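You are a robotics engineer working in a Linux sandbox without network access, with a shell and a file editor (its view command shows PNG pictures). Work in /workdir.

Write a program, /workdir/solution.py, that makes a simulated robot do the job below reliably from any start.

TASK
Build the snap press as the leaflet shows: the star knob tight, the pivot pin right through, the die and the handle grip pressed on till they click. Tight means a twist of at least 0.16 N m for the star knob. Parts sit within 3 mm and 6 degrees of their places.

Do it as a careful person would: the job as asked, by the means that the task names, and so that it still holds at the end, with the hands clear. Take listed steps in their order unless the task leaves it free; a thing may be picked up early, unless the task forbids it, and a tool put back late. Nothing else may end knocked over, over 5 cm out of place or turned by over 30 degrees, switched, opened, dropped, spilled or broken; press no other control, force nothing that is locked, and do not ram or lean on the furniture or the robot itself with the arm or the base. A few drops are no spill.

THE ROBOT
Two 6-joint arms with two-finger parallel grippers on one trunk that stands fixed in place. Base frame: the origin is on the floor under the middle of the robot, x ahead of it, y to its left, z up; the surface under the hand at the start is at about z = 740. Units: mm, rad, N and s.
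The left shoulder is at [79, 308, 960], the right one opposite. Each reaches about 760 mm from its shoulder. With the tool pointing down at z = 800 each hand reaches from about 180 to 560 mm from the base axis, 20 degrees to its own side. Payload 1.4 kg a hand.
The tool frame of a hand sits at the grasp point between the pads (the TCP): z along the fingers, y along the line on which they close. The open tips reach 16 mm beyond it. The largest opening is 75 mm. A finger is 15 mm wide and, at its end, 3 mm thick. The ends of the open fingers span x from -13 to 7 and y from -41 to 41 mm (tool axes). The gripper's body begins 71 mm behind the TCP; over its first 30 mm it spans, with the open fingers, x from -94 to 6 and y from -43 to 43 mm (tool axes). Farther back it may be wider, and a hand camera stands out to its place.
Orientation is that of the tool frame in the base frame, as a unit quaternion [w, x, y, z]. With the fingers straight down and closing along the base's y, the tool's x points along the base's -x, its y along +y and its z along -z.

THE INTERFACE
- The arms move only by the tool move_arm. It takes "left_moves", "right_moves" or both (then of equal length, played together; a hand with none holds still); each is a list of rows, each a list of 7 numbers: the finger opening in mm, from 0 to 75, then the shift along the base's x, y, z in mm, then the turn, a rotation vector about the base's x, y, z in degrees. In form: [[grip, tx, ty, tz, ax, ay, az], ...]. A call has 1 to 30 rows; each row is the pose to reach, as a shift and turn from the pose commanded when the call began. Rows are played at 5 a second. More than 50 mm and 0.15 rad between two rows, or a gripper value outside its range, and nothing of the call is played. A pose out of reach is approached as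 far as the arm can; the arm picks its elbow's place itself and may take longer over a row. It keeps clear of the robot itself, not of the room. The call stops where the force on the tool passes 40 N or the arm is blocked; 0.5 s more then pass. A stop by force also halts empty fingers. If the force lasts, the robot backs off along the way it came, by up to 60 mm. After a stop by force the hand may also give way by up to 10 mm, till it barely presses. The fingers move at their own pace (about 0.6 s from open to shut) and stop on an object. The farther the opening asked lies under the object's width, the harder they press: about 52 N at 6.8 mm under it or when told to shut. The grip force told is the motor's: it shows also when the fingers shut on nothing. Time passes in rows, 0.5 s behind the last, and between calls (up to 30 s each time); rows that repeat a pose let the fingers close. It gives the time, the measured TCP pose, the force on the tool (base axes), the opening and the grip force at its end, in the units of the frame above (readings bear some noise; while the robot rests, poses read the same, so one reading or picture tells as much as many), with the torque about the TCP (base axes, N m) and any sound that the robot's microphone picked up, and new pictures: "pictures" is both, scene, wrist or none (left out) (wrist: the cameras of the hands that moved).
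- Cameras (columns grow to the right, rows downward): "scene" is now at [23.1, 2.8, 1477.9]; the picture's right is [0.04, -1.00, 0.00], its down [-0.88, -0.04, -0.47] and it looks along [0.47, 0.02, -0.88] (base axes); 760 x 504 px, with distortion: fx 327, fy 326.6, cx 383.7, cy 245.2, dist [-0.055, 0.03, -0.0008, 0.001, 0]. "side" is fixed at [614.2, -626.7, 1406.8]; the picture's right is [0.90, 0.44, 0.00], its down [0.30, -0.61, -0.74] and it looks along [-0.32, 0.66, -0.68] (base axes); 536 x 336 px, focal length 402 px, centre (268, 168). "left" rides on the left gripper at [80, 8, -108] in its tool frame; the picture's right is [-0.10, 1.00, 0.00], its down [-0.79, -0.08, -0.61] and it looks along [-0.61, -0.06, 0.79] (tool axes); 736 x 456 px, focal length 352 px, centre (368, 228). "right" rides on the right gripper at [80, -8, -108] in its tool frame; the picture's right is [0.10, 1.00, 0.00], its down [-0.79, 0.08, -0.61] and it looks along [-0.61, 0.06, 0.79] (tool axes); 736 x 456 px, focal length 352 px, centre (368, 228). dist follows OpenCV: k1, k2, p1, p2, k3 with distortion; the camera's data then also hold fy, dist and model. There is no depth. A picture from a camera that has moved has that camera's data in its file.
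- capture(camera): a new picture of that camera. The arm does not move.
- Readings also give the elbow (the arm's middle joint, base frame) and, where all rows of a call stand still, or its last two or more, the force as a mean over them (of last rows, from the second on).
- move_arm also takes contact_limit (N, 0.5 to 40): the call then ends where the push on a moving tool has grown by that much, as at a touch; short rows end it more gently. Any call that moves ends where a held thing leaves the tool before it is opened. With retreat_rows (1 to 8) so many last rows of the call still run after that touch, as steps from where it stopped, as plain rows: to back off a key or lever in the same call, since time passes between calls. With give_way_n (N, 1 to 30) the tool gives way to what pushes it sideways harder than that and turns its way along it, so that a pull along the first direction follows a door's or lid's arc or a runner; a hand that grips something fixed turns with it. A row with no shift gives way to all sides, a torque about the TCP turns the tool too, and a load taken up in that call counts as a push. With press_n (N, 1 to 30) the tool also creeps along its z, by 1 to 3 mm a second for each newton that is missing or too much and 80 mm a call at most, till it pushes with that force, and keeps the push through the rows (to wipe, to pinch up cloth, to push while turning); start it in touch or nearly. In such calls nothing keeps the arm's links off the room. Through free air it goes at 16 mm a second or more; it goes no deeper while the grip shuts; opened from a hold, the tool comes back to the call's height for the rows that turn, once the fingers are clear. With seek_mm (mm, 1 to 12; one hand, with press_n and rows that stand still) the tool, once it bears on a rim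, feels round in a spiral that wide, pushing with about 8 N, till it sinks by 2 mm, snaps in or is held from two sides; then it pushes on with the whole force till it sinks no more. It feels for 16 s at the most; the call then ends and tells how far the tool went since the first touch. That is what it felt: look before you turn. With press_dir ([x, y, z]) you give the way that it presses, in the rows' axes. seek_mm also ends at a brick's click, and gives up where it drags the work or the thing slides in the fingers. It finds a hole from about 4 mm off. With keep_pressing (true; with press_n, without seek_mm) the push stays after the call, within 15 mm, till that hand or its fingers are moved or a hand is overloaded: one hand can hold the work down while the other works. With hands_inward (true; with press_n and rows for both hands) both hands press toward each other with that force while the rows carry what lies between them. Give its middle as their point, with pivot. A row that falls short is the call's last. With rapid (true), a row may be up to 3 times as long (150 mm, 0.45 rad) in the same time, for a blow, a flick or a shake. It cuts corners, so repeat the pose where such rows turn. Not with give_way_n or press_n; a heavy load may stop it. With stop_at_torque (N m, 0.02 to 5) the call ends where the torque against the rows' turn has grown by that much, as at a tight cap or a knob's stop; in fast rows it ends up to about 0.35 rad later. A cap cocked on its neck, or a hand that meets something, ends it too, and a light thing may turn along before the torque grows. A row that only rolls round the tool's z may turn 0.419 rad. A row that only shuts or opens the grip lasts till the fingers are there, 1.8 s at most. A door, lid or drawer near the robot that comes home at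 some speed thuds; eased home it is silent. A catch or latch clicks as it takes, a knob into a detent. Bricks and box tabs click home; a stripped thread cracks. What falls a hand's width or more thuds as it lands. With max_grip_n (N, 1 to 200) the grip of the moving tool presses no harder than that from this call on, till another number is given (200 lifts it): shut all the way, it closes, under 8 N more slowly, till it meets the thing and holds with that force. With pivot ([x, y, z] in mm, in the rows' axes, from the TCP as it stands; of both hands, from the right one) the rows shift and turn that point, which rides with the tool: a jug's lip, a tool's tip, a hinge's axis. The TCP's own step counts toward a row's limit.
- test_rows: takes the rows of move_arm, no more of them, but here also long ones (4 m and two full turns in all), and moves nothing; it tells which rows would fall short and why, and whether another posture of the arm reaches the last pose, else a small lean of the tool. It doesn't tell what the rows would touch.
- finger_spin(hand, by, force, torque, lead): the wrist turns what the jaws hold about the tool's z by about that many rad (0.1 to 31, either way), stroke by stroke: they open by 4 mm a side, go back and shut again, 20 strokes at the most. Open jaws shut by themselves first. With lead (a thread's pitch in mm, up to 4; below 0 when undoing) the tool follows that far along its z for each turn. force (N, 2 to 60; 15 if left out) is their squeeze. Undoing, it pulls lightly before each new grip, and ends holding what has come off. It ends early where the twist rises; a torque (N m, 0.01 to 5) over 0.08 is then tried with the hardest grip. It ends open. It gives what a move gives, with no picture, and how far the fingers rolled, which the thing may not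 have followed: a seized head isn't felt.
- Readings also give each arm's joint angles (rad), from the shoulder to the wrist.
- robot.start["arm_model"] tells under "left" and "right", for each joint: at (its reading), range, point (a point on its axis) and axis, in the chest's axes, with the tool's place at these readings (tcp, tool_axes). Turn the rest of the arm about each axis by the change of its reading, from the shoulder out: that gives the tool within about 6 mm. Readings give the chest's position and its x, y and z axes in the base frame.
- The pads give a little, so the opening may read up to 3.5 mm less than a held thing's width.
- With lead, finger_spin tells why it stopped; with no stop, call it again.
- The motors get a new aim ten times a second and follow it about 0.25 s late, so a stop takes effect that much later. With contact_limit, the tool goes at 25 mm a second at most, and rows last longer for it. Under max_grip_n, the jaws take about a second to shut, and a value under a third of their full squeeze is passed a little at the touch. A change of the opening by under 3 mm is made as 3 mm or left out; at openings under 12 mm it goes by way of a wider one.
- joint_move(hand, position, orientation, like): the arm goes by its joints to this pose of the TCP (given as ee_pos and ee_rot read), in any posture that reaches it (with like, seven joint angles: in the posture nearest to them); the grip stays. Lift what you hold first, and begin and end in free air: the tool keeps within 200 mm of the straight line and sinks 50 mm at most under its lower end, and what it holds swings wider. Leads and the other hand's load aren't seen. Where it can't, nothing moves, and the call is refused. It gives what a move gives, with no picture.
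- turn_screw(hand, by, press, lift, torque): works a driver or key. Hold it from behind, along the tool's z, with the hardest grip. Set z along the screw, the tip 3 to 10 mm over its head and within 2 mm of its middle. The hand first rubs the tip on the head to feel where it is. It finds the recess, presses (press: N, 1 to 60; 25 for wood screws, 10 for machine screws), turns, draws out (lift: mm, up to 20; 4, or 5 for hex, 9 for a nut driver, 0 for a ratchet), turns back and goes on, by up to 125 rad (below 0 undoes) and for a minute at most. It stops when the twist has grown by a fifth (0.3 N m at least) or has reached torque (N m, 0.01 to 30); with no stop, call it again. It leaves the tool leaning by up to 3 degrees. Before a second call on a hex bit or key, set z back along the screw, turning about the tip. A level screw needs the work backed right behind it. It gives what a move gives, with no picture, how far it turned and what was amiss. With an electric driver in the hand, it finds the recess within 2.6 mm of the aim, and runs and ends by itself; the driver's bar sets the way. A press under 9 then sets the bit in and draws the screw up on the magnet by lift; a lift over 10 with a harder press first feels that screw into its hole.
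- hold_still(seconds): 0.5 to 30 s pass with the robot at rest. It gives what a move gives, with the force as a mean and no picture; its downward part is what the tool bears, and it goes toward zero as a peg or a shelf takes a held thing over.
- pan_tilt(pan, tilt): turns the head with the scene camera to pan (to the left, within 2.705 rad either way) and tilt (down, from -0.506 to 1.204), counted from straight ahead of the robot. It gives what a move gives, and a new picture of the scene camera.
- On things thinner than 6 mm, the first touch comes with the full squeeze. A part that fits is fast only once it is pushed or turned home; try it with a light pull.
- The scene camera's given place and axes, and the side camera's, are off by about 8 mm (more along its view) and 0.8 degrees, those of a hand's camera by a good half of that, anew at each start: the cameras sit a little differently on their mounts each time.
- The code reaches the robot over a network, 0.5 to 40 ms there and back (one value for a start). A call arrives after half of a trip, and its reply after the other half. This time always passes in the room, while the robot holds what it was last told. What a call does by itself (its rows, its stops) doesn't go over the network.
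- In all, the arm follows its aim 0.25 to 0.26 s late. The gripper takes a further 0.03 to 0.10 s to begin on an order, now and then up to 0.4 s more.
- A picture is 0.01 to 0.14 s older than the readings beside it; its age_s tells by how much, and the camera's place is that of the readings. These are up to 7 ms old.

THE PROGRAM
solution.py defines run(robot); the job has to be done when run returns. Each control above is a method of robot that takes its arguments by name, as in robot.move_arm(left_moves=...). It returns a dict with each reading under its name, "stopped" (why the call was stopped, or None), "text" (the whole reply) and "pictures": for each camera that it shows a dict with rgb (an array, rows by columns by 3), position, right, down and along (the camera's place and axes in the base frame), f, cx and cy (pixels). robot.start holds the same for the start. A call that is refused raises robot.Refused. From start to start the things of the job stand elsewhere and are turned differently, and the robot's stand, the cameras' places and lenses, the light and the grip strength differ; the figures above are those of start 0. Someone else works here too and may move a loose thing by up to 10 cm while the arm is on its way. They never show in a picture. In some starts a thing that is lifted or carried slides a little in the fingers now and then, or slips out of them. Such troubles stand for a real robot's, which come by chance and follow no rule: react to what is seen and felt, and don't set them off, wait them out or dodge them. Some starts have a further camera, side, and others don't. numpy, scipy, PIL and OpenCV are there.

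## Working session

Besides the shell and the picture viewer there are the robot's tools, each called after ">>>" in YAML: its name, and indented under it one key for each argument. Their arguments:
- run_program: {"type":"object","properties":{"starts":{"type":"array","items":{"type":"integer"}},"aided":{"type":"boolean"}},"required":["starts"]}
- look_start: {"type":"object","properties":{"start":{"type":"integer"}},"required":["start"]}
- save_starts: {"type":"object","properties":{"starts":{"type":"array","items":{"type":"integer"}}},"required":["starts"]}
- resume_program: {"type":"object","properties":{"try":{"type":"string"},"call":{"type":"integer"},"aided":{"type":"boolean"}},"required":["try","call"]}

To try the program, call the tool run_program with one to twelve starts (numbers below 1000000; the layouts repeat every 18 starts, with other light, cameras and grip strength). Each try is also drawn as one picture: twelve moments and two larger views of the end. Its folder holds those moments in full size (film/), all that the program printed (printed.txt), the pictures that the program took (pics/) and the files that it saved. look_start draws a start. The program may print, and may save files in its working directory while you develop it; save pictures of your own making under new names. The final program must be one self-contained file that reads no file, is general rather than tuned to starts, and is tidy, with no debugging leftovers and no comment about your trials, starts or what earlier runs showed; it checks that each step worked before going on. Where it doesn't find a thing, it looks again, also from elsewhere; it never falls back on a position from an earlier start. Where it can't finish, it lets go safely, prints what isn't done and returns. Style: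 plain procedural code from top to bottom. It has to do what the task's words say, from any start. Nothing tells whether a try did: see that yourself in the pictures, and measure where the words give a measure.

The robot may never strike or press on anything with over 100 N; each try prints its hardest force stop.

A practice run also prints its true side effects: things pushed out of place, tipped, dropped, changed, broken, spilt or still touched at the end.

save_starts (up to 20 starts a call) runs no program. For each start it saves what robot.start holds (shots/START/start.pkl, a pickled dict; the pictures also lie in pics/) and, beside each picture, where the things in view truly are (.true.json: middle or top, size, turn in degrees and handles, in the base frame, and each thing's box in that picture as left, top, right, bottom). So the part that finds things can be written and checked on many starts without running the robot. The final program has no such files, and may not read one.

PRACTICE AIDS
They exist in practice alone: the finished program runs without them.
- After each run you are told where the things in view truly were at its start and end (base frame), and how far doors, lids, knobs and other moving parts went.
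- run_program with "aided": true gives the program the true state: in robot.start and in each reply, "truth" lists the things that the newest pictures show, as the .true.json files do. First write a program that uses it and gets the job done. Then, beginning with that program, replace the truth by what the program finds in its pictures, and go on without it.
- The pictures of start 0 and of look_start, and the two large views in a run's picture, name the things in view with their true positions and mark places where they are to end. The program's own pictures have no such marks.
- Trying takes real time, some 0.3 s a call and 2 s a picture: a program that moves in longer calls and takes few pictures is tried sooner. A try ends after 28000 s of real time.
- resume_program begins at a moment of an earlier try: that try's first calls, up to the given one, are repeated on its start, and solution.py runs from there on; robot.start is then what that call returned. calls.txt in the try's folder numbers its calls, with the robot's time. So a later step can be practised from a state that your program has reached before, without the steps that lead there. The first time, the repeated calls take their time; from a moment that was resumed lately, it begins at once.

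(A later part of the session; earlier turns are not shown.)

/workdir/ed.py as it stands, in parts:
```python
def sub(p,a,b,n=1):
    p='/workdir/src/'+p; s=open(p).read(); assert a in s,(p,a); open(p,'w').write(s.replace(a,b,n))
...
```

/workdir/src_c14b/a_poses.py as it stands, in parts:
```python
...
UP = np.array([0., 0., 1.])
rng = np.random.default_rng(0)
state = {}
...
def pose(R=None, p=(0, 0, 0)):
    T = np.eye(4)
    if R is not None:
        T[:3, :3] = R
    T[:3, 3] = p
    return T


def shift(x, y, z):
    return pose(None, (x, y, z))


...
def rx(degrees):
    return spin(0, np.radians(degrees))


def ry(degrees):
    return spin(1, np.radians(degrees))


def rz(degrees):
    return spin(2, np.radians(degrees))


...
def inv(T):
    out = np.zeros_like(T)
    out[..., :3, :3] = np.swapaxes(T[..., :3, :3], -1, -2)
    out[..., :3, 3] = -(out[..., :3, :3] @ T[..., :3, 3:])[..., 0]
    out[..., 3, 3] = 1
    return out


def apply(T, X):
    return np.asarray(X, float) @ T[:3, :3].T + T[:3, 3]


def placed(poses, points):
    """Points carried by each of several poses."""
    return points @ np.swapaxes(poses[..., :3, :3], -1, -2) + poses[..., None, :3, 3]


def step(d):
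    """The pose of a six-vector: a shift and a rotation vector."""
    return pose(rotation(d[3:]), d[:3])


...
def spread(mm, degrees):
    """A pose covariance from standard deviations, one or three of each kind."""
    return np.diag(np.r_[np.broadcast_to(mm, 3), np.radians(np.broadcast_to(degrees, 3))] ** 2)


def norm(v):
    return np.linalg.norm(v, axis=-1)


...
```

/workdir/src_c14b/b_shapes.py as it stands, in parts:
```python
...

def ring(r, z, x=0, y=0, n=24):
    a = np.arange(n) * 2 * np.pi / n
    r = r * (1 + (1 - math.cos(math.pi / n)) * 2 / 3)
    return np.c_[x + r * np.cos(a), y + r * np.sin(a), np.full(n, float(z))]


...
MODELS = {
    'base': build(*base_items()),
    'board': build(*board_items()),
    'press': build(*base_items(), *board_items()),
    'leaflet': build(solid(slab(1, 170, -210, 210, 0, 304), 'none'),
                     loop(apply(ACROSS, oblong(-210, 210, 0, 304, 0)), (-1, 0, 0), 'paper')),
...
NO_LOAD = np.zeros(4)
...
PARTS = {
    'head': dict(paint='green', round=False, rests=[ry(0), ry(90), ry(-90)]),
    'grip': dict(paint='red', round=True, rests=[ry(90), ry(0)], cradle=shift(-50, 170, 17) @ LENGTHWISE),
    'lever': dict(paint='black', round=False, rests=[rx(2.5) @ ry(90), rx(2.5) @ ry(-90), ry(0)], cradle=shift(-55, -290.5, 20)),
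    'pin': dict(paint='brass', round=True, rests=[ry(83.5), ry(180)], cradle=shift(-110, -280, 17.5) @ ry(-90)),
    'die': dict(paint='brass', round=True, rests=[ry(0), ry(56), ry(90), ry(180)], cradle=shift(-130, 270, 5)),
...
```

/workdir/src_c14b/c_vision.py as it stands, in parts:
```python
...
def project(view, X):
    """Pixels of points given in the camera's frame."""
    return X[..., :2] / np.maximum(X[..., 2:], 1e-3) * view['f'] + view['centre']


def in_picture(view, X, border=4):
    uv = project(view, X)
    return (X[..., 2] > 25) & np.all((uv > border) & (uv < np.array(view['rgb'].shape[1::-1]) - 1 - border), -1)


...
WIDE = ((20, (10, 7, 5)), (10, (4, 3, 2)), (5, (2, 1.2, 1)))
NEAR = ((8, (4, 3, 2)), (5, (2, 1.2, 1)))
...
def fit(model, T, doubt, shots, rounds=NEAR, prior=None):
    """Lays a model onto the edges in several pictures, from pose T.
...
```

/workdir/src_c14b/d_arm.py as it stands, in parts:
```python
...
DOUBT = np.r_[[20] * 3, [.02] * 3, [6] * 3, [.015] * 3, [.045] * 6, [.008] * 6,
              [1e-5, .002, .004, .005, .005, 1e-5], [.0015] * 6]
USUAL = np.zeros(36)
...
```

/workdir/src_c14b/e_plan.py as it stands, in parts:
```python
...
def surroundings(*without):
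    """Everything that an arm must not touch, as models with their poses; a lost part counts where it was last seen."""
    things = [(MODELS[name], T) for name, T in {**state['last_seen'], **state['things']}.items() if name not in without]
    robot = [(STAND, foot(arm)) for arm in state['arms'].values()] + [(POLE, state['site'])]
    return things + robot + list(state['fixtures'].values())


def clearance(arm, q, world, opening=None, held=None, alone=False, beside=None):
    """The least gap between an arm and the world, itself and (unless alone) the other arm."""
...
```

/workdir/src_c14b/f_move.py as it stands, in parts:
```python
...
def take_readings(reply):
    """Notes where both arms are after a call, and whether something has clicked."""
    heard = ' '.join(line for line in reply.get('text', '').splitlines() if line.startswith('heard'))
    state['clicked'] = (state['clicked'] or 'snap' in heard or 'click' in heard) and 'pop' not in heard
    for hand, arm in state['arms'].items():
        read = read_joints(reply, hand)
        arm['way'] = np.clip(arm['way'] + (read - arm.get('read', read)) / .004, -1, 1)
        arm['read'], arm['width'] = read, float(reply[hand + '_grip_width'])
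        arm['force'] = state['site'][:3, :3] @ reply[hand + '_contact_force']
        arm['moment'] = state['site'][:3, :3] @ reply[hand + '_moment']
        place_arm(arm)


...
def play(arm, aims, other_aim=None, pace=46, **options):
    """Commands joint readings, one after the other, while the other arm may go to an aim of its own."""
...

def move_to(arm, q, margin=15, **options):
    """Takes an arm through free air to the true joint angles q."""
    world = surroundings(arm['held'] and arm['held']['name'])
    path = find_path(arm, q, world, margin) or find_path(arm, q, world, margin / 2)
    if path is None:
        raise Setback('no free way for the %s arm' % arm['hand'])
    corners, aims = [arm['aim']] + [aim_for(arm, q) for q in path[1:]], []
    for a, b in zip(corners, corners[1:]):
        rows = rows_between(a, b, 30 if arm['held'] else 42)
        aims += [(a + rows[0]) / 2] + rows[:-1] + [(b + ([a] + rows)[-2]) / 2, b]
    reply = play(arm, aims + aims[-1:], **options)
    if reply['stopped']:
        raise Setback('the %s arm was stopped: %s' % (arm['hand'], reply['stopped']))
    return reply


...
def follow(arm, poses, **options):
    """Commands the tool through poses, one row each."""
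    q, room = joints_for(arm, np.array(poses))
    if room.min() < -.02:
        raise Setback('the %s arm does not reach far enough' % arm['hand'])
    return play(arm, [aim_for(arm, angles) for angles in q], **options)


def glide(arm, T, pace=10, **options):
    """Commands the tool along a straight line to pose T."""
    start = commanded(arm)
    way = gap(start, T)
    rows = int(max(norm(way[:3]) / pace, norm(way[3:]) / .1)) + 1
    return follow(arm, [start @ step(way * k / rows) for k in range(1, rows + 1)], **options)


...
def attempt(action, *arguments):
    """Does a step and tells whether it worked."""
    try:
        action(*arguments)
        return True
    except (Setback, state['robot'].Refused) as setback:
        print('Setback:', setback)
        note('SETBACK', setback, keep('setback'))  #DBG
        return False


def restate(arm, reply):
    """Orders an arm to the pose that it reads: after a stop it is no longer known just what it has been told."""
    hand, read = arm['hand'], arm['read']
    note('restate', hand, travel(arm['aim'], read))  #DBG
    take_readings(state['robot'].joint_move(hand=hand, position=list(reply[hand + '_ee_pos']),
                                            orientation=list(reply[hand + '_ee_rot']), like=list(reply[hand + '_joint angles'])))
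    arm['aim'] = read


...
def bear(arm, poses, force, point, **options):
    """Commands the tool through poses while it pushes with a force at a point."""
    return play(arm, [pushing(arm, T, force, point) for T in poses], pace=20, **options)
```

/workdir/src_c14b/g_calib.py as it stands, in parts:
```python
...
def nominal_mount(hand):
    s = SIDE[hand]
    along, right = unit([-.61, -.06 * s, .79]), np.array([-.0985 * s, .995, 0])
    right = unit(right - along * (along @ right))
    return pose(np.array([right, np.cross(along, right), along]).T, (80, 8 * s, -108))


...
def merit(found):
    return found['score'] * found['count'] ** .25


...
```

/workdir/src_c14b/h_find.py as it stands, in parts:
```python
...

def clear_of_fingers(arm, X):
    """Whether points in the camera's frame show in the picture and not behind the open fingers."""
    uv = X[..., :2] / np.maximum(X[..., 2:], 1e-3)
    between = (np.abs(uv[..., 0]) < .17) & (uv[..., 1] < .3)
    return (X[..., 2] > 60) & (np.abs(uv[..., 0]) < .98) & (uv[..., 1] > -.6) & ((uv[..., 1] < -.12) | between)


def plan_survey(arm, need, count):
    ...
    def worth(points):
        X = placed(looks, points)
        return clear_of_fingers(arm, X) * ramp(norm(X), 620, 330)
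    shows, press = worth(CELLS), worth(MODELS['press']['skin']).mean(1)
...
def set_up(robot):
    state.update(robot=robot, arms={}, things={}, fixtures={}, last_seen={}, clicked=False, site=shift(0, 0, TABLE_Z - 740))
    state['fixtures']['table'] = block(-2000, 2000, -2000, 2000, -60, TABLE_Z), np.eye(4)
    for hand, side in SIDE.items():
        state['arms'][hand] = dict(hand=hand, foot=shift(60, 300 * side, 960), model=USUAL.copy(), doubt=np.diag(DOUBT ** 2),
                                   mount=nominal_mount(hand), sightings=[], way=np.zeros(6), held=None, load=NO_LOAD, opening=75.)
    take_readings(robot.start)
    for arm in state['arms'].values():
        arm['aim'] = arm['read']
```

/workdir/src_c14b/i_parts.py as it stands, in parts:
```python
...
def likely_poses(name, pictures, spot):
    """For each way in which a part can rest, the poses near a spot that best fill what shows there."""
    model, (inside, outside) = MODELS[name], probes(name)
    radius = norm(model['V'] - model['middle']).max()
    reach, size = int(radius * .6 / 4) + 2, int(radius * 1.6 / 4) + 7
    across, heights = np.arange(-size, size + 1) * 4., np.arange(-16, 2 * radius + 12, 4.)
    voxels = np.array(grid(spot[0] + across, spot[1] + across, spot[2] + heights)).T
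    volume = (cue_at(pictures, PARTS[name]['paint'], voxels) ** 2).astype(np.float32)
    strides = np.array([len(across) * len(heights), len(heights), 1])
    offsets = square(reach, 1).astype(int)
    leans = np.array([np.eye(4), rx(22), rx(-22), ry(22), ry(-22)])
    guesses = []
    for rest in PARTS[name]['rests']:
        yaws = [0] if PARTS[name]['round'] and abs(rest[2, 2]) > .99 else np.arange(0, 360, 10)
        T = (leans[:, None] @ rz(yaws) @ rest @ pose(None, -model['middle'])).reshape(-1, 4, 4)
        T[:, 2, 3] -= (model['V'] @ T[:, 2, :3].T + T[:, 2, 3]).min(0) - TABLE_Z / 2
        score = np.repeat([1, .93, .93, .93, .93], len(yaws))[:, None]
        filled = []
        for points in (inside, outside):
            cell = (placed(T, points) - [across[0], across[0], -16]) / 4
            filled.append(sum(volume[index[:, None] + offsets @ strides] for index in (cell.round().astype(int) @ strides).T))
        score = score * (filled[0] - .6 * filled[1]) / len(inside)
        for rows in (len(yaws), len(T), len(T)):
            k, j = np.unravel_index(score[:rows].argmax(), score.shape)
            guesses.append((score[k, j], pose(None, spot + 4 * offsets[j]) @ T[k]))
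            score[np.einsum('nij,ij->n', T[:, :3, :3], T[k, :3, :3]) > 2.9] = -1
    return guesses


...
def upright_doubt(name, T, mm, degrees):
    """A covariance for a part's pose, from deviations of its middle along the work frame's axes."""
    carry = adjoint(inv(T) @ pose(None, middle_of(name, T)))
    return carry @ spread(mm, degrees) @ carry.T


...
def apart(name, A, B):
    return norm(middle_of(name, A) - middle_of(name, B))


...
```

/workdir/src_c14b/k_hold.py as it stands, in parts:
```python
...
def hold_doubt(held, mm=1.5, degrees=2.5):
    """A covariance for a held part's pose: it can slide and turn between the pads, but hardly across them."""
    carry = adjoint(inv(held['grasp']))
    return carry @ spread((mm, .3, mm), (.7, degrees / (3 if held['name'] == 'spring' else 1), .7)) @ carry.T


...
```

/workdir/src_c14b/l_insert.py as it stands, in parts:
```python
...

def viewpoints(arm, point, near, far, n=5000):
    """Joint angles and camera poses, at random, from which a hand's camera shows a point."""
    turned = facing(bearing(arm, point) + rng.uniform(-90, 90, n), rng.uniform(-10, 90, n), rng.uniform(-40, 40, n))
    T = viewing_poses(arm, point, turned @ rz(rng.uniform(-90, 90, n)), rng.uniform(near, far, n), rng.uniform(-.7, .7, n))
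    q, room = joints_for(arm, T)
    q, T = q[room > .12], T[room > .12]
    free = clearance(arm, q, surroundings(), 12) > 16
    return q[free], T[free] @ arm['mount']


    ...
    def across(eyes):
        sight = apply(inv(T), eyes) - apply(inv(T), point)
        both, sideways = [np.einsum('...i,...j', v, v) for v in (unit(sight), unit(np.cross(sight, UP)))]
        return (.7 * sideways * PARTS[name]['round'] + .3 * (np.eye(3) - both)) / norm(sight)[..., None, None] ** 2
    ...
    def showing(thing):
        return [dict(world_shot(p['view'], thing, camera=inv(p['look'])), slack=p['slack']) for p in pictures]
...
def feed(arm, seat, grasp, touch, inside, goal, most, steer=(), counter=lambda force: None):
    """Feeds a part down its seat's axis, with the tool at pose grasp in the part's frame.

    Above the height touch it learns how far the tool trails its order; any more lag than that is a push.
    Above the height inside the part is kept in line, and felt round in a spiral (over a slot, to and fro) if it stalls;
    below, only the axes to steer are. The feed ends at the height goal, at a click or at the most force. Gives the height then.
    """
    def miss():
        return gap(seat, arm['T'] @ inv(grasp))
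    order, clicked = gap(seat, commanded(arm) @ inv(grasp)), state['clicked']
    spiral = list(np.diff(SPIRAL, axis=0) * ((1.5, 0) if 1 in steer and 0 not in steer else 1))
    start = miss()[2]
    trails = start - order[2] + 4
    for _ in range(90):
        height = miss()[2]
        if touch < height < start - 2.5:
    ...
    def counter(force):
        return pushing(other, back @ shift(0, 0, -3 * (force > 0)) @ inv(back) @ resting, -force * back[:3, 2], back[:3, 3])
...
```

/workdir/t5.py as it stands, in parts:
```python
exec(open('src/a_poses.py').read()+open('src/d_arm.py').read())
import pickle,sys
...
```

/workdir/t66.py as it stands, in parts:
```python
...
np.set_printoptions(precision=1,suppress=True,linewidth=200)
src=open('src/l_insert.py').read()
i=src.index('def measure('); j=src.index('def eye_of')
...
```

```bash
cd /workdir && cat src/x_job.py src/z_run.py src/y_debug.py
```

```text
# ------------------------------------------------------------------ the job

def take_stock():
    """Finds the press, calibrates the arms on it, and finds the parts."""
    things, fixtures = state['things'], state['fixtures']
    fixtures['unseen'] = block(200, 2000, -2000, 2000, 0, 140), np.eye(4)
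    park_both()
    scene = find_press()
    fixtures['unseen'] = block(-300, 2000, -2000, 2000, 0, 125), np.eye(4)
    for side, (beyond, height) in zip((1, 1, -1, -1), [(520, 30), (700, 320)] * 2):
        fixtures[side * beyond] = block(-300, 2000, *sorted((side * beyond, side * 2000)), 0, height), np.eye(4)
    leaflet = find_leaflet([scene])
    if leaflet is None:
        fixtures['leaflet'] = block(190, 2000, -2000, 2000, 0, 280), np.eye(4)
    else:
        things['leaflet'] = leaflet
    views = [scene] + survey()
    del fixtures['unseen']
    found = {}
    for name in PARTS:
        found[name] = search(name, views)
        note('found', name, found[name]['worth'], middle_of(name, found[name]['T']))  #DBG
        if found[name]['worth'] > .45:
            things[name] = found[name]['T']
    note(keep('survey', views))  #DBG
    for name in sorted(set(PARTS) - set(things), key=lambda name: -found[name]['worth']):
        if found[name]['worth'] > .25:
            state['last_seen'][name] = found[name]['T']
        attempt(find_again, name)


def follow_press():
    """Looks with the scene camera whether the press has been shifted on its board; if so, it is followed with its parts."""
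    things, (pan, tilt, camera) = state['things'], state['gaze']
    on_it = ['base'] + [name for name in SEATS if {name, SEATS[name]['on']} <= set(things) and is_in(name, 4)]
    view = dict(scene_view(pan, tilt), camera=camera)
    picture = anchored(world_shot(view, 'board', *on_it), MODELS['board'], things['board'])
    model, old, offsets = MODELS['base'], things['base'], square(110, 2.5)
    turned = old @ rz(np.arange(-30, 31, 3))
    scores = np.array([match(model, T, [picture], offsets) for T in turned])
    k, j = np.unravel_index(scores.argmax(), scores.shape)
    there, here = [fit(model, T, upright_doubt('base', T, (3, 3, .3), (.1, .1, 3)), [picture])
                   for T in (pose(None, offsets[j]) @ turned[k], old)]
    found = there if there['score'] > 1.2 * here['score'] else here
    moved = norm(apply(found['T'], model['V']) - apply(old, model['V'])).max()
    note('base', keep('base', [view]), moved, there['score'], here['score'], six(gap(old, found['T'])))  #DBG
    if moved > 4 and found['score'] > .3:
        new = pose(None, found['T'][:3, 3] * [1, 1, 0]) @ spin(2, math.atan2(found['T'][1, 0], found['T'][0, 0]))
        things.update({name: new @ inv(old) @ things[name] for name in on_it})
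        MODELS['press'] = build(*base_items(new), *board_items())


def holder():
    return next((arm for arm in state['arms'].values() if arm['held']), None)


def fetch(name):
    """Gets a part into a hand in such a way that it can go into its seat; it may be put down on the way."""
    may_clear = True
    for turn in range(9):
        arm, place = holder(), None
        if not arm:
            if name not in state['things']:
                find_again(name)
            if may_clear and within_reach(name, way_out(name)) < .05:
                may_clear = attempt(make_room, name) and turn < 3
                continue
            arm, G, width, T, place = plan_carry(name)
            pick(arm, name, G, width, T)
        if place is None and arm['held']['name'] == name and best_turn(arm, way_in(name))[1]:
            return arm
        put_down(arm, place)
    raise Setback('the %s could not be taken the right way round' % name)


def inspect(name, afresh=True):
    """Measures a part in its seat with both cameras; unless afresh, first from where they are."""
    left, right = state['arms'].values()
    for move in (afresh, True, True):
        if move:
            watch(left, name, state['things'][name], eye_of(left))
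            watch(right, name, state['things'][name], eye_of(left))
        found = measure(name, [take_view(left), take_view(right)])
        if found['score'] > .25 and found['count'] > 25:
            state['things'][name] = found['T']
            return
    lose(name)
    raise Setback('the %s is not in its seat' % name)


def finish(name):
    """Presses or screws home a part that has been put into its seat, and checks it."""
    if name == 'knob':
        tighten()
        inspect(name)
    if name == 'pin' and miss_of(name)[2] > 1.5 or name == 'die' and not state['clicked']:
        push_home(name, 29 if name == 'die' else 2.9)
        inspect(name)
    if miss_of(name)[2] > 2.8 and not (name in CLICKING and state['clicked']):
        raise Setback('the %s is not home' % name)


def seems_in(name):
    return not holder() and name in state['things'] and is_in(name, 3 if name in CLICKING and state['clicked'] else 1)


def fit_part(name):
    """Puts a part into its place, from wherever it is."""
    if name not in state['things'] and not holder():
        find_again(name)
    if seems_in(name):
        inspect(name)
    if not seems_in(name):
        arm = fetch(name)
        state['clicked'] = False
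        insert(arm)
        if name == 'grip':
            attempt(centre_grip, arm)
        if arm['held']:
            let_go(arm)
        inspect(name, afresh=False)
        if not seems_in(name):
            inspect(name)
        if not seems_in(name):
            raise Setback('the %s has not stayed in its seat' % name)
    finish(name)
    note('DONE', name, keep('done'), six(miss_of(name)), state['clicked'])  #DBG


def check_pin():
    """Makes sure that the pin has not crept out."""
    park_both()
    state['things']['pin'] = seat_of('pin')
    inspect('pin')
    if miss_of('pin')[2] > 2:
        finish('pin')


def empty_hands():
    for _ in range(4):
        if holder():
            attempt(put_down, holder(), None)


def build_press(to_do):
    """Fits the parts in their order, and strikes each off the list when it is in.

    After every second setback the part is laid down, and the part that may be barring its way is checked again.
    """
    barred_by = {'ram': 'spring', 'pin': 'lever'}
    setbacks = dict.fromkeys(to_do, 0)
    while to_do and max(setbacks.values()) < 9:
        name = to_do[0]
        if attempt(fit_part, name):
            to_do.pop(0)
            continue
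        setbacks[name] += 1
        if holder() and holder()['held']['unsure']:
            empty_hands()
        if attempt(park_both):
            follow_press()
        if setbacks[name] % 2 == 0:
            if seems_in(name) and name != 'knob':
                attempt(fetch, name)
            empty_hands()
            if name in barred_by and not seems_in(name):
                to_do.insert(0, barred_by[name])


def run(robot):
    robot = Counting(robot)  #DBG
    set_up(robot)
    to_do = list(SEATS)
    if attempt(take_stock):
        build_press(to_do)
    if not to_do and not any(attempt(check_pin) for _ in range(3)):
        to_do.append('pin')
    empty_hands()
    attempt(park_both)
    print('Not done: ' + ', '.join(dict.fromkeys(to_do)) if to_do else 'The press is built.')


import pickle, time, os  #DBG
np.set_printoptions(precision=2, suppress=True, linewidth=200)  #DBG
_log = []  #DBG
def note(*a):  #DBG
    a = [round(float(x), 2) if isinstance(x, (float, np.floating)) else x for x in a]  #DBG
    _log.append(' '.join(map(str, ['[%d %.0f]' % (state.get('calls', 0), time.process_time())] + a)))  #DBG
    with open('notes.txt', 'a') as f: f.write(_log[-1] + '\n')  #DBG
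def trace(arm, rows, reply):  #DBG
    state['calls'] = state.get('calls', 0) + 1  #DBG
    h = arm['hand']  #DBG
    with open('trace.pkl', 'ab') as f: pickle.dump((state['calls'], h, arm['aim'], arm['read'], reply[h + '_contact_force'], reply[h + '_moment'], arm['width'], reply[h + '_grasp_force'], reply['t']), f)  #DBG
    known = ('t:', 'chest', 'head pan', 'stops so far') + tuple(a + b for a in SIDE for b in ('_ee_', '_contact', '_mean', '_moment', '_grip', '_grasp', '_joint', '_elbow', ' joints allow'))  #DBG
    more = [l for l in reply['text'].split('\n') if l and not l.startswith(known)]  #DBG
    if more: note('TEXT', more, {k: v for k, v in reply.items() if 'sound' in k})  #DBG
    if reply['stopped'] or 'out of reach' in reply['text']:  #DBG
        note('STOP', arm['hand'], reply['stopped'], [l for l in reply['text'].split('\n') if 'reach' in l], arm['force'], arm['read'])  #DBG
def slim(view):  #DBG
    v = {k: x for k, x in view.items() if isinstance(k, str) and k not in PAINTS + ['edges', 'image', 'rgb', 'contrast']}  #DBG
    v['png'] = cv2.imencode('.png', view['rgb'])[1]  #DBG
    return v  #DBG
def plain_state():  #DBG
    s = {k: x for k, x in state.items() if k not in ('robot', 'views')}  #DBG
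    s['arms'] = {h: {**a, 'sightings': [{k: v[k] for k in ('hand', 'read', 'way', 'load', 'sighting')} for v in a['sightings']]} for h, a in s['arms'].items()}  #DBG
    return s  #DBG
_count = [0]  #DBG
def keep(tag, *things):  #DBG
    _count[0] += 1  #DBG
    things = [[slim(v) for v in t] if isinstance(t, list) and t and isinstance(t[0], dict) and 'rgb' in t[0] else t for t in things]  #DBG
    pickle.dump((plain_state(), *things), open('k%03d_%s.pkl' % (_count[0], tag), 'wb'))  #DBG
    return 'k%03d@%d' % (_count[0], state.get('all', 0))  #DBG
def six(d): return np.r_[d[:3], np.degrees(d[3:])].round(1)  #DBG
class Counting:  #DBG
    def __init__(self, robot): self.robot, self.start = robot, robot.start  #DBG
    def __getattr__(self, name):  #DBG
        if name == 'Refused': return self.robot.Refused  #DBG
        state['all'] = state.get('all', 0) + 1  #DBG
        return getattr(self.robot, name)  #DBG
def restore(robot, run, k):  #DBG
    import glob  #DBG
    state.update(pickle.load(open(glob.glob('/workdir/runs/%s*/k%03d_*.pkl' % (run, k))[0], 'rb'))[0]); state.setdefault('clicked', False); state['robot'] = Counting(robot); _count[0] = k  #DBG
    fix_state()  #DBG
    note('restored', state['all'], [a['read'] - read_joints(robot.start, h) for h, a in state['arms'].items() if h + '_ee_pos' in robot.start])  #DBG
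def fix_state():  #DBG
    for a in state['arms'].values():  #DBG
        if a['held']: a['held'].setdefault('seen', a['held']['grasp']); a['held'].setdefault('taken', a['held']['grasp']); a['held'].setdefault('unsure', False)  #DBG
    state['last_seen'] = {n: T if np.ndim(T) == 2 else pose(None, T - MODELS[n]['middle'] - 300 * UP) for n, T in state.get('last_seen', {}).items() if n not in state['things']}  #DBG
    if 'press' in state['things']: del state['things']['press']; state['things'].update(base=np.eye(4), board=np.eye(4))  #DBG
    state['fixtures'].pop('unseen', 0); state['fixtures']['board'] = block(*BOARD, TABLE_Z, 0), np.eye(4)  #DBG
    for a in state['arms'].values():  #DBG
        for v in [a] + a['sightings']:  #DBG
            if np.ndim(v.get('load', 0)) == 0: v['load'] = np.array([0, 0, 0, v.get('load', 0)])  #DBG
def old_gaze(run):  #DBG
    import glob  #DBG
    state['gaze'] = .05, 1.02, pickle.load(open(glob.glob('/workdir/runs/%s*/k*_survey.pkl' % run)[0], 'rb'))[1][0]['camera']  #DBG
```

```bash
cd /workdir && cat > final.sh <<'EOF'
#!/bin/bash
cat src/[a-x]_*.py src/z_run.py | grep -v '#DBG' > ${1:-solution.py}
EOF
chmod +x final.sh && ./final.sh /tmp/final.py && python -m pyflakes /tmp/final.py 2>&1 | head; cat > lint.py <<'EOF'
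import ast, sys, re, builtins, symtable
src = open(sys.argv[1]).read()
tree = ast.parse(src)
loads = [n.id for n in ast.walk(tree) if isinstance(n, ast.Name) and isinstance(n.ctx, ast.Load)]
top = set()
for n in tree.body:
    if isinstance(n, (ast.FunctionDef, ast.ClassDef)): top.add(n.name)
    elif isinstance(n, ast.Assign):
        for t in n.targets:
            top |= {m.id for m in ast.walk(t) if isinstance(m, ast.Name) and isinstance(m.ctx, ast.Store)}
    elif isinstance(n, (ast.Import, ast.ImportFrom)):
        top |= {a.asname or a.name for a in n.names}
print('unused top', sorted(t for t in top if t not in loads))
def walk(t):
    for s in t.get_symbols():
        if s.is_global() and s.is_referenced() and s.get_name() not in top and not hasattr(builtins, s.get_name()):
            print('undefined', t.get_name(), s.get_name())
    for c in t.get_children(): walk(c)
walk(symtable.symtable(src, 'f', 'exec'))
for f in ast.walk(tree):
    if isinstance(f, ast.FunctionDef):
        st = {n.id for n in ast.walk(f) if isinstance(n, ast.Name) and isinstance(n.ctx, ast.Store)} | {a.arg for a in f.args.args}
        ld = {n.id for n in ast.walk(f) if isinstance(n, ast.Name) and isinstance(n.ctx, ast.Load)}
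        if st - ld - {'_'}: print('unused local', f.name, st - ld - {'_'})
# defaults that are never overridden
calls = {}
for c in ast.walk(tree):
    if isinstance(c, ast.Call) and isinstance(c.func, ast.Name):
        calls.setdefault(c.func.id, []).append(c)
for f in tree.body:
    if isinstance(f, ast.FunctionDef):
        names = [a.arg for a in f.args.args]
        for k in range(len(names) - len(f.args.defaults), len(names)):
            if not any(len(c.args) > k or any(isinstance(a, ast.Starred) for a in c.args) or any(w.arg in (names[k], None) for w in c.keywords) for c in calls.get(f.name, [])):
                print('default never set', f.name, names[k])
        if f.args.kwarg and not any(any(w.arg not in names for w in c.keywords) for c in calls.get(f.name, [])):
            print('kwargs never set', f.name)
lines = src.split('\n')
print(len(lines), 'lines; longest', max(map(len, lines)), 'over 130:', sum(len(l) > 130 for l in lines), 'over 120:', sum(len(l) > 120 for l in lines))
print('triple blanks', len(re.findall(r'\n\n\n\n', src)))
EOF
python lint.py /tmp/final.py; awk 'length > 130 {print NR": "length}' /tmp/final.py | tr '\n' ' '; grep -n "'[a-z_]*'\]" -o /tmp/final.py | cut -d: -f2 | sort | uniq -c | sort -n | head -40
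```

```text
python3.13: No module named pyflakes
unused top ['SCALE', 'SLACK', 'run']
undefined top x
undefined top y
undefined top z
undefined top a
undefined top name
undefined top r
unused local clear_of_fingers {'arm'}
unused local distrust {'sure'}
default never set ring n
default never set in_picture border
kwargs never set move_to
default never set glide pace
kwargs never set glide
default never set viewpoints n
2641 lines; longest 142 over 130: 5 over 120: 45
triple blanks 0
1794: 139 1902: 137 2020: 142 2135: 132 2265: 134       1 '_contact_force']
      1 '_ee_rot']
      1 '_grip_width']
      1 '_moment']
      1 'along']
      1 'aside']
      1 'corner']
      1 'creases']
      1 'down']
      1 'ends']
      1 'force']
      1 'half']
      1 'kind']
      1 'knob']
      1 'none']
      1 'order']
      1 'owner']
      1 'partner']
      1 'pin']
      1 'planes']
      1 'position']
      1 'radius']
      1 'right']
      1 'scene']
      1 'short']
      1 'table']
      1 'taken']
      1 'text']
      1 'unsure']
      1 'within']
      2 '_ee_pos']
      2 'centre']
      2 'contrast']
      2 'cx']
      2 'cy']
      2 'gaze']
      2 'head']
      2 'hidden']
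      2 'misfit']
      2 'pictures']
```

```bash
cd /workdir && cat ed.py && awk 'length > 125 {print NR": "$0}' /tmp/final.py; grep -n "follow(" /tmp/final.py; grep -n "clear_of_fingers\|'width'\]" /tmp/final.py | head -5; grep -n "'kind'\|'misfit'\|'radius'" /tmp/final.py
```

```text
def sub(p,a,b,n=1):
    p='/workdir/src/'+p; s=open(p).read(); assert a in s,(p,a); open(p,'w').write(s.replace(a,b,n))
def between(p,a,b,new):
    p='/workdir/src/'+p; s=open(p).read(); i=s.index(a); j=s.index(b,i+1) if b else len(s); open(p,'w').write(s[:i]+new+s[j:])
344:     'lever': dict(paint='black', round=False, rests=[rx(2.5) @ ry(90), rx(2.5) @ ry(-90), ry(0)], cradle=shift(-55, -290.5, 20)),
601:     """The torques in N m with which the arm's weight, and a load (its place in the tool and its mass), pull on the joints."""
955:                                             orientation=list(reply[hand + '_ee_rot']), like=list(reply[hand + '_joint angles'])))
1329:                                    mount=nominal_mount(hand), sightings=[], way=np.zeros(6), held=None, load=NO_LOAD, opening=75.)
1471:             filled.append(sum(volume[index[:, None] + offsets @ strides] for index in (cell.round().astype(int) @ strides).T))
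1632:     tries = [fit(model, T, upright_doubt(name, T, 3, 4), pictures) for T in (seat, pose(None, offsets[score.argmax()]) @ seat)]
1785:         gaps = clearance(arm, q[:, i, j].reshape(-1, 6), world, widths[j] + opened, alone=True).reshape(len(tools), -1).min(0)
1794:     return rng.choice(near + ends, count) @ rz(rng.uniform(-25, 25, count)) @ shift(0, -81, 0) @ rng.choice(PARTS['lever']['rests'], count)
1902:     found = max([fit(MODELS[name], T, hold_doubt(held), pictures, prior=expected) for T in (expected, state['things'][name])], key=merit)
1907:         if merit(slid) > merit(found) and slid['score'] > found['score'] + .15 + min(apart(name, slid['T'], expected) / 150, .2):
2019:         for k in sorted(np.nonzero(in_line & (room.min(0) > .03) & (np.ptp(q, axis=0).max(1) < 1.8))[0], key=cost.take)[:400]:
2020:             if min(*clearance(arm, q[:2, k], surroundings(), 0, alone=True), *clearance(arm, q[2, k], surroundings(name), 0, alone=True)) > 3:
2092:     """Brings a hand's camera to where it shows a part at pose T and what takes it (or a landmark), from another side than an eye.
2130:     """A picture whose camera's pose has been corrected on a thing that stands at pose T, and how well that thing shows in it."""
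2135:         starts = [(T, WIDE)] + [(pose(None, 4 * side * axis) @ T, WIDE[1:]) for axis in picture['look'][:3, :3] for side in (-1, 1)]
2180:         starts = [(things[thing], NEAR[1:]), (seat, WIDE[1:])] + [(seat @ rz(yaw * degrees[2]), NEAR[1:]) for yaw in (-1, 0, 1)]
2181:         found = max([fit(MODELS[thing], start, spread(.5, degrees), shown, rounds, seat) for start, rounds in starts], key=merit)
2196:     found = max([fit(MODELS[name], start, doubt, showing(name), rounds, prior) for start, rounds, prior in starts], key=merit)
2241:     below, only the axes to steer are. The feed ends at the height goal, at a click or at the most force. Gives the height then.
2265:         if bear(arm, [seat @ step(aim) @ grasp], -force * seat[:3, 2], apply(seat, UP * height), other_aim=counter(force))['stopped']:
899:def follow(arm, poses, **options):
912:    return follow(arm, [start @ step(way * k / rows) for k in range(1, rows + 1)], **options)
2448:            follow(arm, [at(azimuth)] * 2)
2458:            follow(arm, [at(a) for a in azimuths[::-1]])
730:        theirs, sizes = balls_at(other, other['q'] if beside is None else beside, other['width'])
817:        arm['read'], arm['width'] = read, float(reply[hand + '_grip_width'])
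868:        if arm['held'] and arm['width'] < arm['held']['width'] - 6:
1023:                    read=arm['read'], way=arm['way'], load=arm['load'], width=min(arm['width'], 75),
1024:                    arms=arms_as_balls(other['hand']), partner=(round(other['width']), other['T']))
226:    model = dict(zip(('V', 'ends', 'normals', 'kind', 'owner', 'paint'), map(np.concatenate, zip(*edges))))
390:    near = np.nonzero(middle @ middle - (rays @ middle) ** 2 / np.sum(rays * rays, 1) < solid_['radius'] ** 2)[0]
402:    V, ends, kind = model['V'], model['ends'], model['kind']
1106:            view['misfit'] = b @ np.linalg.solve(A + np.linalg.inv(spread(50, 10)), b)
1107:            weight = 1 / (1 + view['misfit'] / 25) if turn else 1
```

```bash
cd /workdir && cp -r src src_c15a && cat > e.py <<'EOF'
from ed import *
sub('b_shapes.py', """def ring(r, z, x=0, y=0, n=24):
    a = np.arange(n) * 2 * np.pi / n
""", """def ring(r, z, x=0, y=0):
    n = 24
    a = np.arange(n) * 2 * np.pi / n
""")
sub('b_shapes.py', """rests=[rx(2.5) @ ry(90), rx(2.5) @ ry(-90), ry(0)], cradle=shift(-55, -290.5, 20)),
    'pin': dict(paint='brass', round=True, rests=[ry(83.5), ry(180)], cradle""", """rests=[rx(2.5) @ ry(90), rx(2.5) @ ry(-90), ry(0)],
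                  cradle=shift(-55, -290.5, 20)),
    'pin': dict(paint='brass', round=True, rests=[ry(83.5), ry(180)], cradle""")
sub('c_vision.py', """def in_picture(view, X, border=4):
    uv = project(view, X)
""", """def in_picture(view, X):
    uv, border = project(view, X), 4
""")
sub('d_arm.py', '''"""The torques in N m with which the arm's weight, and a load (its place in the tool and its mass), pull on the joints."""''',
    '''"""The joints' torques in N m from the arm's weight and from a load (its place in the tool, and its mass)."""''')
sub('f_move.py', """        arm['force'] = state['site'][:3, :3] @ reply[hand + '_contact_force']
""", """        arm['force'] = state['site'][:3, :3] @ reply[hand + '_contact_force']  #DBG
""")
sub('f_move.py', "def move_to(arm, q, margin=15, **options):", "def move_to(arm, q, margin=15):")
sub('f_move.py', "play(arm, aims + aims[-1:], **options)", "play(arm, aims + aims[-1:])")
sub('f_move.py', "def follow(arm, poses, **options):", "def follow(arm, poses):")
sub('f_move.py', "for angles in q], **options)", "for angles in q])")
sub('f_move.py', "def glide(arm, T, pace=10, **options):", "def glide(arm, T):")
sub('f_move.py', "norm(way[:3]) / pace, norm(way[3:]) / .1", "norm(way[:3]) / 10, norm(way[3:]) / .1")
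sub('f_move.py', "for k in range(1, rows + 1)], **options)", "for k in range(1, rows + 1)])")
sub('f_move.py', """    take_readings(state['robot'].joint_move(hand=hand, position=list(reply[hand + '_ee_pos']),
                                            orientation=list(reply[hand + '_ee_rot']), like=list(reply[hand + '_joint angles'])))
""", """    position, orientation, like = (list(reply[hand + key]) for key in ('_ee_pos', '_ee_rot', '_joint angles'))
    take_readings(state['robot'].joint_move(hand=hand, position=position, orientation=orientation, like=like))
""")
sub('f_move.py', "    except (Setback, state['robot'].Refused) as setback:", "    except (Setback, ValueError, state['robot'].Refused) as setback:")
sub('g_calib.py', """            view['misfit'] = b @ np.linalg.solve(A + np.linalg.inv(spread(50, 10)), b)
            weight = 1 / (1 + view['misfit'] / 25) if turn else 1
""", """            misfit = b @ np.linalg.solve(A + np.linalg.inv(spread(50, 10)), b)
            view['misfit'] = misfit  #DBG
            weight = 1 / (1 + misfit / 25) if turn else 1
""")
sub('h_find.py', "def clear_of_fingers(arm, X):", "def clear_of_fingers(X):")
sub('h_find.py', "clear_of_fingers(arm, X) *", "clear_of_fingers(X) *")
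sub('h_find.py', """        state['arms'][hand] = dict(hand=hand, foot=shift(60, 300 * side, 960), model=USUAL.copy(), doubt=np.diag(DOUBT ** 2),
                                   mount=nominal_mount(hand), sightings=[], way=np.zeros(6), held=None, load=NO_LOAD, opening=75.)
""", """        state['arms'][hand] = dict(hand=hand, foot=shift(60, 300 * side, 960), mount=nominal_mount(hand),
                                   model=USUAL.copy(), doubt=np.diag(DOUBT ** 2), sightings=[],
                                   way=np.zeros(6), held=None, load=NO_LOAD, opening=75.)
""")
sub('i_parts.py', """            cell = (placed(T, points) - [across[0], across[0], -16]) / 4
            filled.append(sum(volume[index[:, None] + offsets @ strides] for index in (cell.round().astype(int) @ strides).T))
""", """            cell = ((placed(T, points) - [across[0], across[0], -16]) / 4).round().astype(int)
            filled.append(sum(volume[index[:, None] + offsets @ strides] for index in (cell @ strides).T))
""")
sub('i_parts.py', """    tries = [fit(model, T, upright_doubt(name, T, 3, 4), pictures) for T in (seat, pose(None, offsets[score.argmax()]) @ seat)]
    found = max(tries, key=merit)
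""", """    starts = seat, pose(None, offsets[score.argmax()]) @ seat
    found = max([fit(model, T, upright_doubt(name, T, 3, 4), pictures) for T in starts], key=merit)
""")
sub('j_grasp.py', """        gaps = clearance(arm, q[:, i, j].reshape(-1, 6), world, widths[j] + opened, alone=True).reshape(len(tools), -1).min(0)
""", """        gaps = clearance(arm, q[:, i, j].reshape(-1, 6), world, widths[j] + opened, alone=True)
        gaps = gaps.reshape(len(tools), -1).min(0)
""")
sub('j_grasp.py', """    return rng.choice(near + ends, count) @ rz(rng.uniform(-25, 25, count)) @ shift(0, -81, 0) @ rng.choice(PARTS['lever']['rests'], count)
""", """    at_edge = rng.choice(near + ends, count) @ rz(rng.uniform(-25, 25, count))
    return at_edge @ shift(0, -81, 0) @ rng.choice(PARTS['lever']['rests'], count)
""")
sub('k_hold.py', """    found = max([fit(MODELS[name], T, hold_doubt(held), pictures, prior=expected) for T in (expected, state['things'][name])], key=merit)
""", """    starts = expected, state['things'][name]
    found = max([fit(MODELS[name], T, hold_doubt(held), pictures, prior=expected) for T in starts], key=merit)
""")
sub('k_hold.py', """        if merit(slid) > merit(found) and slid['score'] > found['score'] + .15 + min(apart(name, slid['T'], expected) / 150, .2):
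""", """        lead = .15 + min(apart(name, slid['T'], expected) / 150, .2)
        if merit(slid) > merit(found) and slid['score'] > found['score'] + lead:
""")
sub('k_room.py', """        for k in sorted(np.nonzero(in_line & (room.min(0) > .03) & (np.ptp(q, axis=0).max(1) < 1.8))[0], key=cost.take)[:400]:
            if min(*clearance(arm, q[:2, k], surroundings(), 0, alone=True), *clearance(arm, q[2, k], surroundings(name), 0, alone=True)) > 3:
""", """        reached = (room.min(0) > .03) & (np.ptp(q, axis=0).max(1) < 1.8)
        for k in sorted(np.nonzero(in_line & reached)[0], key=cost.take)[:400]:
            before = clearance(arm, q[:2, k], surroundings(), 0, alone=True)
            if min(*before, *clearance(arm, q[2, k], surroundings(name), 0, alone=True)) > 3:
""")
sub('l_insert.py', """def viewpoints(arm, point, near, far, n=5000):
    \"\"\"Joint angles and camera poses, at random, from which a hand's camera shows a point.\"\"\"
""", """def viewpoints(arm, point, near, far):
    \"\"\"Joint angles and camera poses, at random, from which a hand's camera shows a point.\"\"\"
    n = 5000
""")
sub('l_insert.py', '''    """Brings a hand's camera to where it shows a part at pose T and what takes it (or a landmark), from another side than an eye.

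    It keeps out of the way of the other arm at the joint angles listed in others.
''', '''    """Brings a hand's camera to where it shows a part at pose T, and what takes it (or a landmark).

    It looks from another side than the eye given, and keeps off the other arm at the joint angles listed in others.
''')
sub('l_insert.py', '''"""A picture whose camera's pose has been corrected on a thing that stands at pose T, and how well that thing shows in it."""''',
    '''"""A picture with its camera's pose corrected on a thing that stands at pose T, and how well that thing shows."""''')
sub('l_insert.py', """        starts = [(T, WIDE)] + [(pose(None, 4 * side * axis) @ T, WIDE[1:]) for axis in picture['look'][:3, :3] for side in (-1, 1)]
""", """        shifts = [4 * side * axis for axis in picture['look'][:3, :3] for side in (-1, 1)]
        starts = [(T, WIDE)] + [(pose(None, way) @ T, WIDE[1:]) for way in shifts]
""")
sub('l_insert.py', """        starts = [(things[thing], NEAR[1:]), (seat, WIDE[1:])] + [(seat @ rz(yaw * degrees[2]), NEAR[1:]) for yaw in (-1, 0, 1)]
        found = max([fit(MODELS[thing], start, spread(.5, degrees), shown, rounds, seat) for start, rounds in starts], key=merit)
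""", """        starts = [(things[thing], NEAR[1:]), (seat, WIDE[1:])]
        starts += [(seat @ rz(yaw * degrees[2]), NEAR[1:]) for yaw in (-1, 0, 1)]
        tries = [fit(MODELS[thing], start, spread(.5, degrees), shown, rounds, seat) for start, rounds in starts]
        found = max(tries, key=merit)
""")
sub('l_insert.py', """    found = max([fit(MODELS[name], start, doubt, showing(name), rounds, prior) for start, rounds, prior in starts], key=merit)
""", """    tries = [fit(MODELS[name], start, doubt, showing(name), rounds, prior) for start, rounds, prior in starts]
    found = max(tries, key=merit)
""")
sub('l_insert.py', """    Above the height inside the part is kept in line, and felt round in a spiral (over a slot, to and fro) if it stalls;
    below, only the axes to steer are. The feed ends at the height goal, at a click or at the most force. Gives the height then.
""", """    Above the height inside the part is kept in line, and felt round in a spiral (over a slot, to and fro) if it
    stalls; below, only the axes to steer are kept in line. The feed ends at the height goal, at a click or at the
    most force. Gives the height then.
""")
sub('l_insert.py', """        if bear(arm, [seat @ step(aim) @ grasp], -force * seat[:3, 2], apply(seat, UP * height), other_aim=counter(force))['stopped']:
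""", """        tool, point = seat @ step(aim) @ grasp, apply(seat, UP * height)
        if bear(arm, [tool], -force * seat[:3, 2], point, other_aim=counter(force))['stopped']:
""")
EOF
python e.py && ./final.sh /tmp/final.py && python lint.py /tmp/final.py && awk 'length > 120 {print NR": "$0}' /tmp/final.py; ./build.sh && python -c "import solution"
```

```text
unused top ['SCALE', 'SLACK', 'run']
undefined top x
undefined top y
undefined top z
undefined top a
undefined top name
undefined top r
unused local distrust {'sure'}
2656 lines; longest 125 over 130: 0 over 120: 24
triple blanks 0
462:         colour = colour + cv2.remap(image, P.astype(np.float32), None, cv2.INTER_LINEAR, borderMode=cv2.BORDER_REPLICATE) / 3
1066:     tries = [fit(fingers(75), shift(0, y, z), doubt, shots[:2], WIDE, np.eye(4)) for y in (-5, 0, 5) for z in (-5, 0, 5)]
1166:         moved = np.round(project(view, middle + offsets @ picture['look'][:3, :3].T) - project(view, middle)).astype(int)
1326:     state.update(robot=robot, arms={}, things={}, fixtures={}, last_seen={}, clicked=False, site=shift(0, 0, TABLE_Z - 740))
1579:         found = fit(MODELS[name], T, upright_doubt(name, T, (2, 2, .7), 1.5), best_pictures(pictures, middle_of(name, T), 8))
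1581:     return cradled if cradled['worth'] > .6 else max(cradled, search_table(name, pictures), key=lambda each: each['worth'])
1623:         return [view for hand, arm in state['arms'].items() if aside * SIDE[hand] > -120 for view in sweep(arm, need, count)]
1665:     tries = [fit(model, T, upright_doubt('leaflet', T, (15, 15, 1), (.2, .2, 4)), pictures, WIDE) for _, T in guesses[:5]]
1675:     'head': [(shift(0, 62, 0), 28, (-12, 12), (40, 80)), (rz(90), 30, (52, 72), (40, 82)), (rz(90), 38, (25, 95), (8, 24))],
1685: # how far short of its place the fingers are to let go of it, how far short and aside it may then seem, and their push in N.
1723:         sure = ramp(extent, 1.5, 4.5) * ramp(centre[:, 2], 12.5, 8) / (1 + overhang * LOADS[name][3] / (extent + .1) / 3)
1731:     sure *= .4 + .6 * ramp(norm(G[:, :3, 3] - failed[:3, 3]) / 12 + angle_between(G[:, :3, 2], failed[:3, 2]) / 30, .5, 1)
1868:     for x, z, a in zip(*grid(np.arange(-k, k + 1) * 10, np.arange(-k, 2 * k + 1) * 10, np.arange(-30 * k, 30 * k + 1, 6))):
2015:         tools = facing(bearing(arm, centre) + rng.uniform(-60, 60, n), rng.uniform(0, 70, n)) @ rz(rng.uniform(-110, 110, n))
2040:     gains = [max(within_reach(name, way_up(pose(None, way - 5 * unit(way)) @ T)) - .1, 0) / norm(way) ** .3 for way in ways]
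2084: SPIRAL = np.array([[r * math.cos(a), r * math.sin(a)] for r, a in zip(np.sqrt(np.arange(20)), np.sqrt(np.arange(20)) * 4)])
2093:     T = viewing_poses(arm, point, turned @ rz(rng.uniform(-90, 90, n)), rng.uniform(near, far, n), rng.uniform(-.7, .7, n))
2115:     blur = np.linalg.inv(across(cameras[:, :3, 3]) + (5e-6 * np.eye(3) if eye is None else across(eye)) + 1e-8 * np.eye(3))
2162:     """Notes if a fit shows that the held part has slid in the fingers; in place of a poor fit, it looks for a better one."""
2199:         prior, taken, carry = tool @ arm['held']['grasp'], tool @ arm['held']['taken'], adjoint(inv(pictures[0]['look'] @ T))
2298:     for shares, force in (([1, 1], -2 * UP), ([1, 1, 1, .8, .6, .4, .2, 0, 0], 2.5 * (inward - UP)), ([0, 0], -2.5 * UP)):
2357:             gaps = clearance(arm, q[:, k].reshape(-1, 6), surroundings(*without), 0, alone=not arms).reshape(2, -1).min(0)
2393:         return pushing(other, back @ shift(0, 0, -3 * (force > 0)) @ inv(back) @ resting, -force * back[:3, 2], back[:3, 3])
2511:     """Looks with the scene camera whether the press has been shifted on its board; if so, it is followed with its parts."""
```

```bash
cd /workdir && cat > e.py <<'EOF'
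from ed import *
sub('f_move.py', '''"""Does a step and tells whether it worked."""''', '''"""Does a step and tells whether it worked; a choice that is left without any candidate counts as a setback."""''')
EOF
python e.py && ./build.sh && python -c "import solution"
```

```text
(no output)
```

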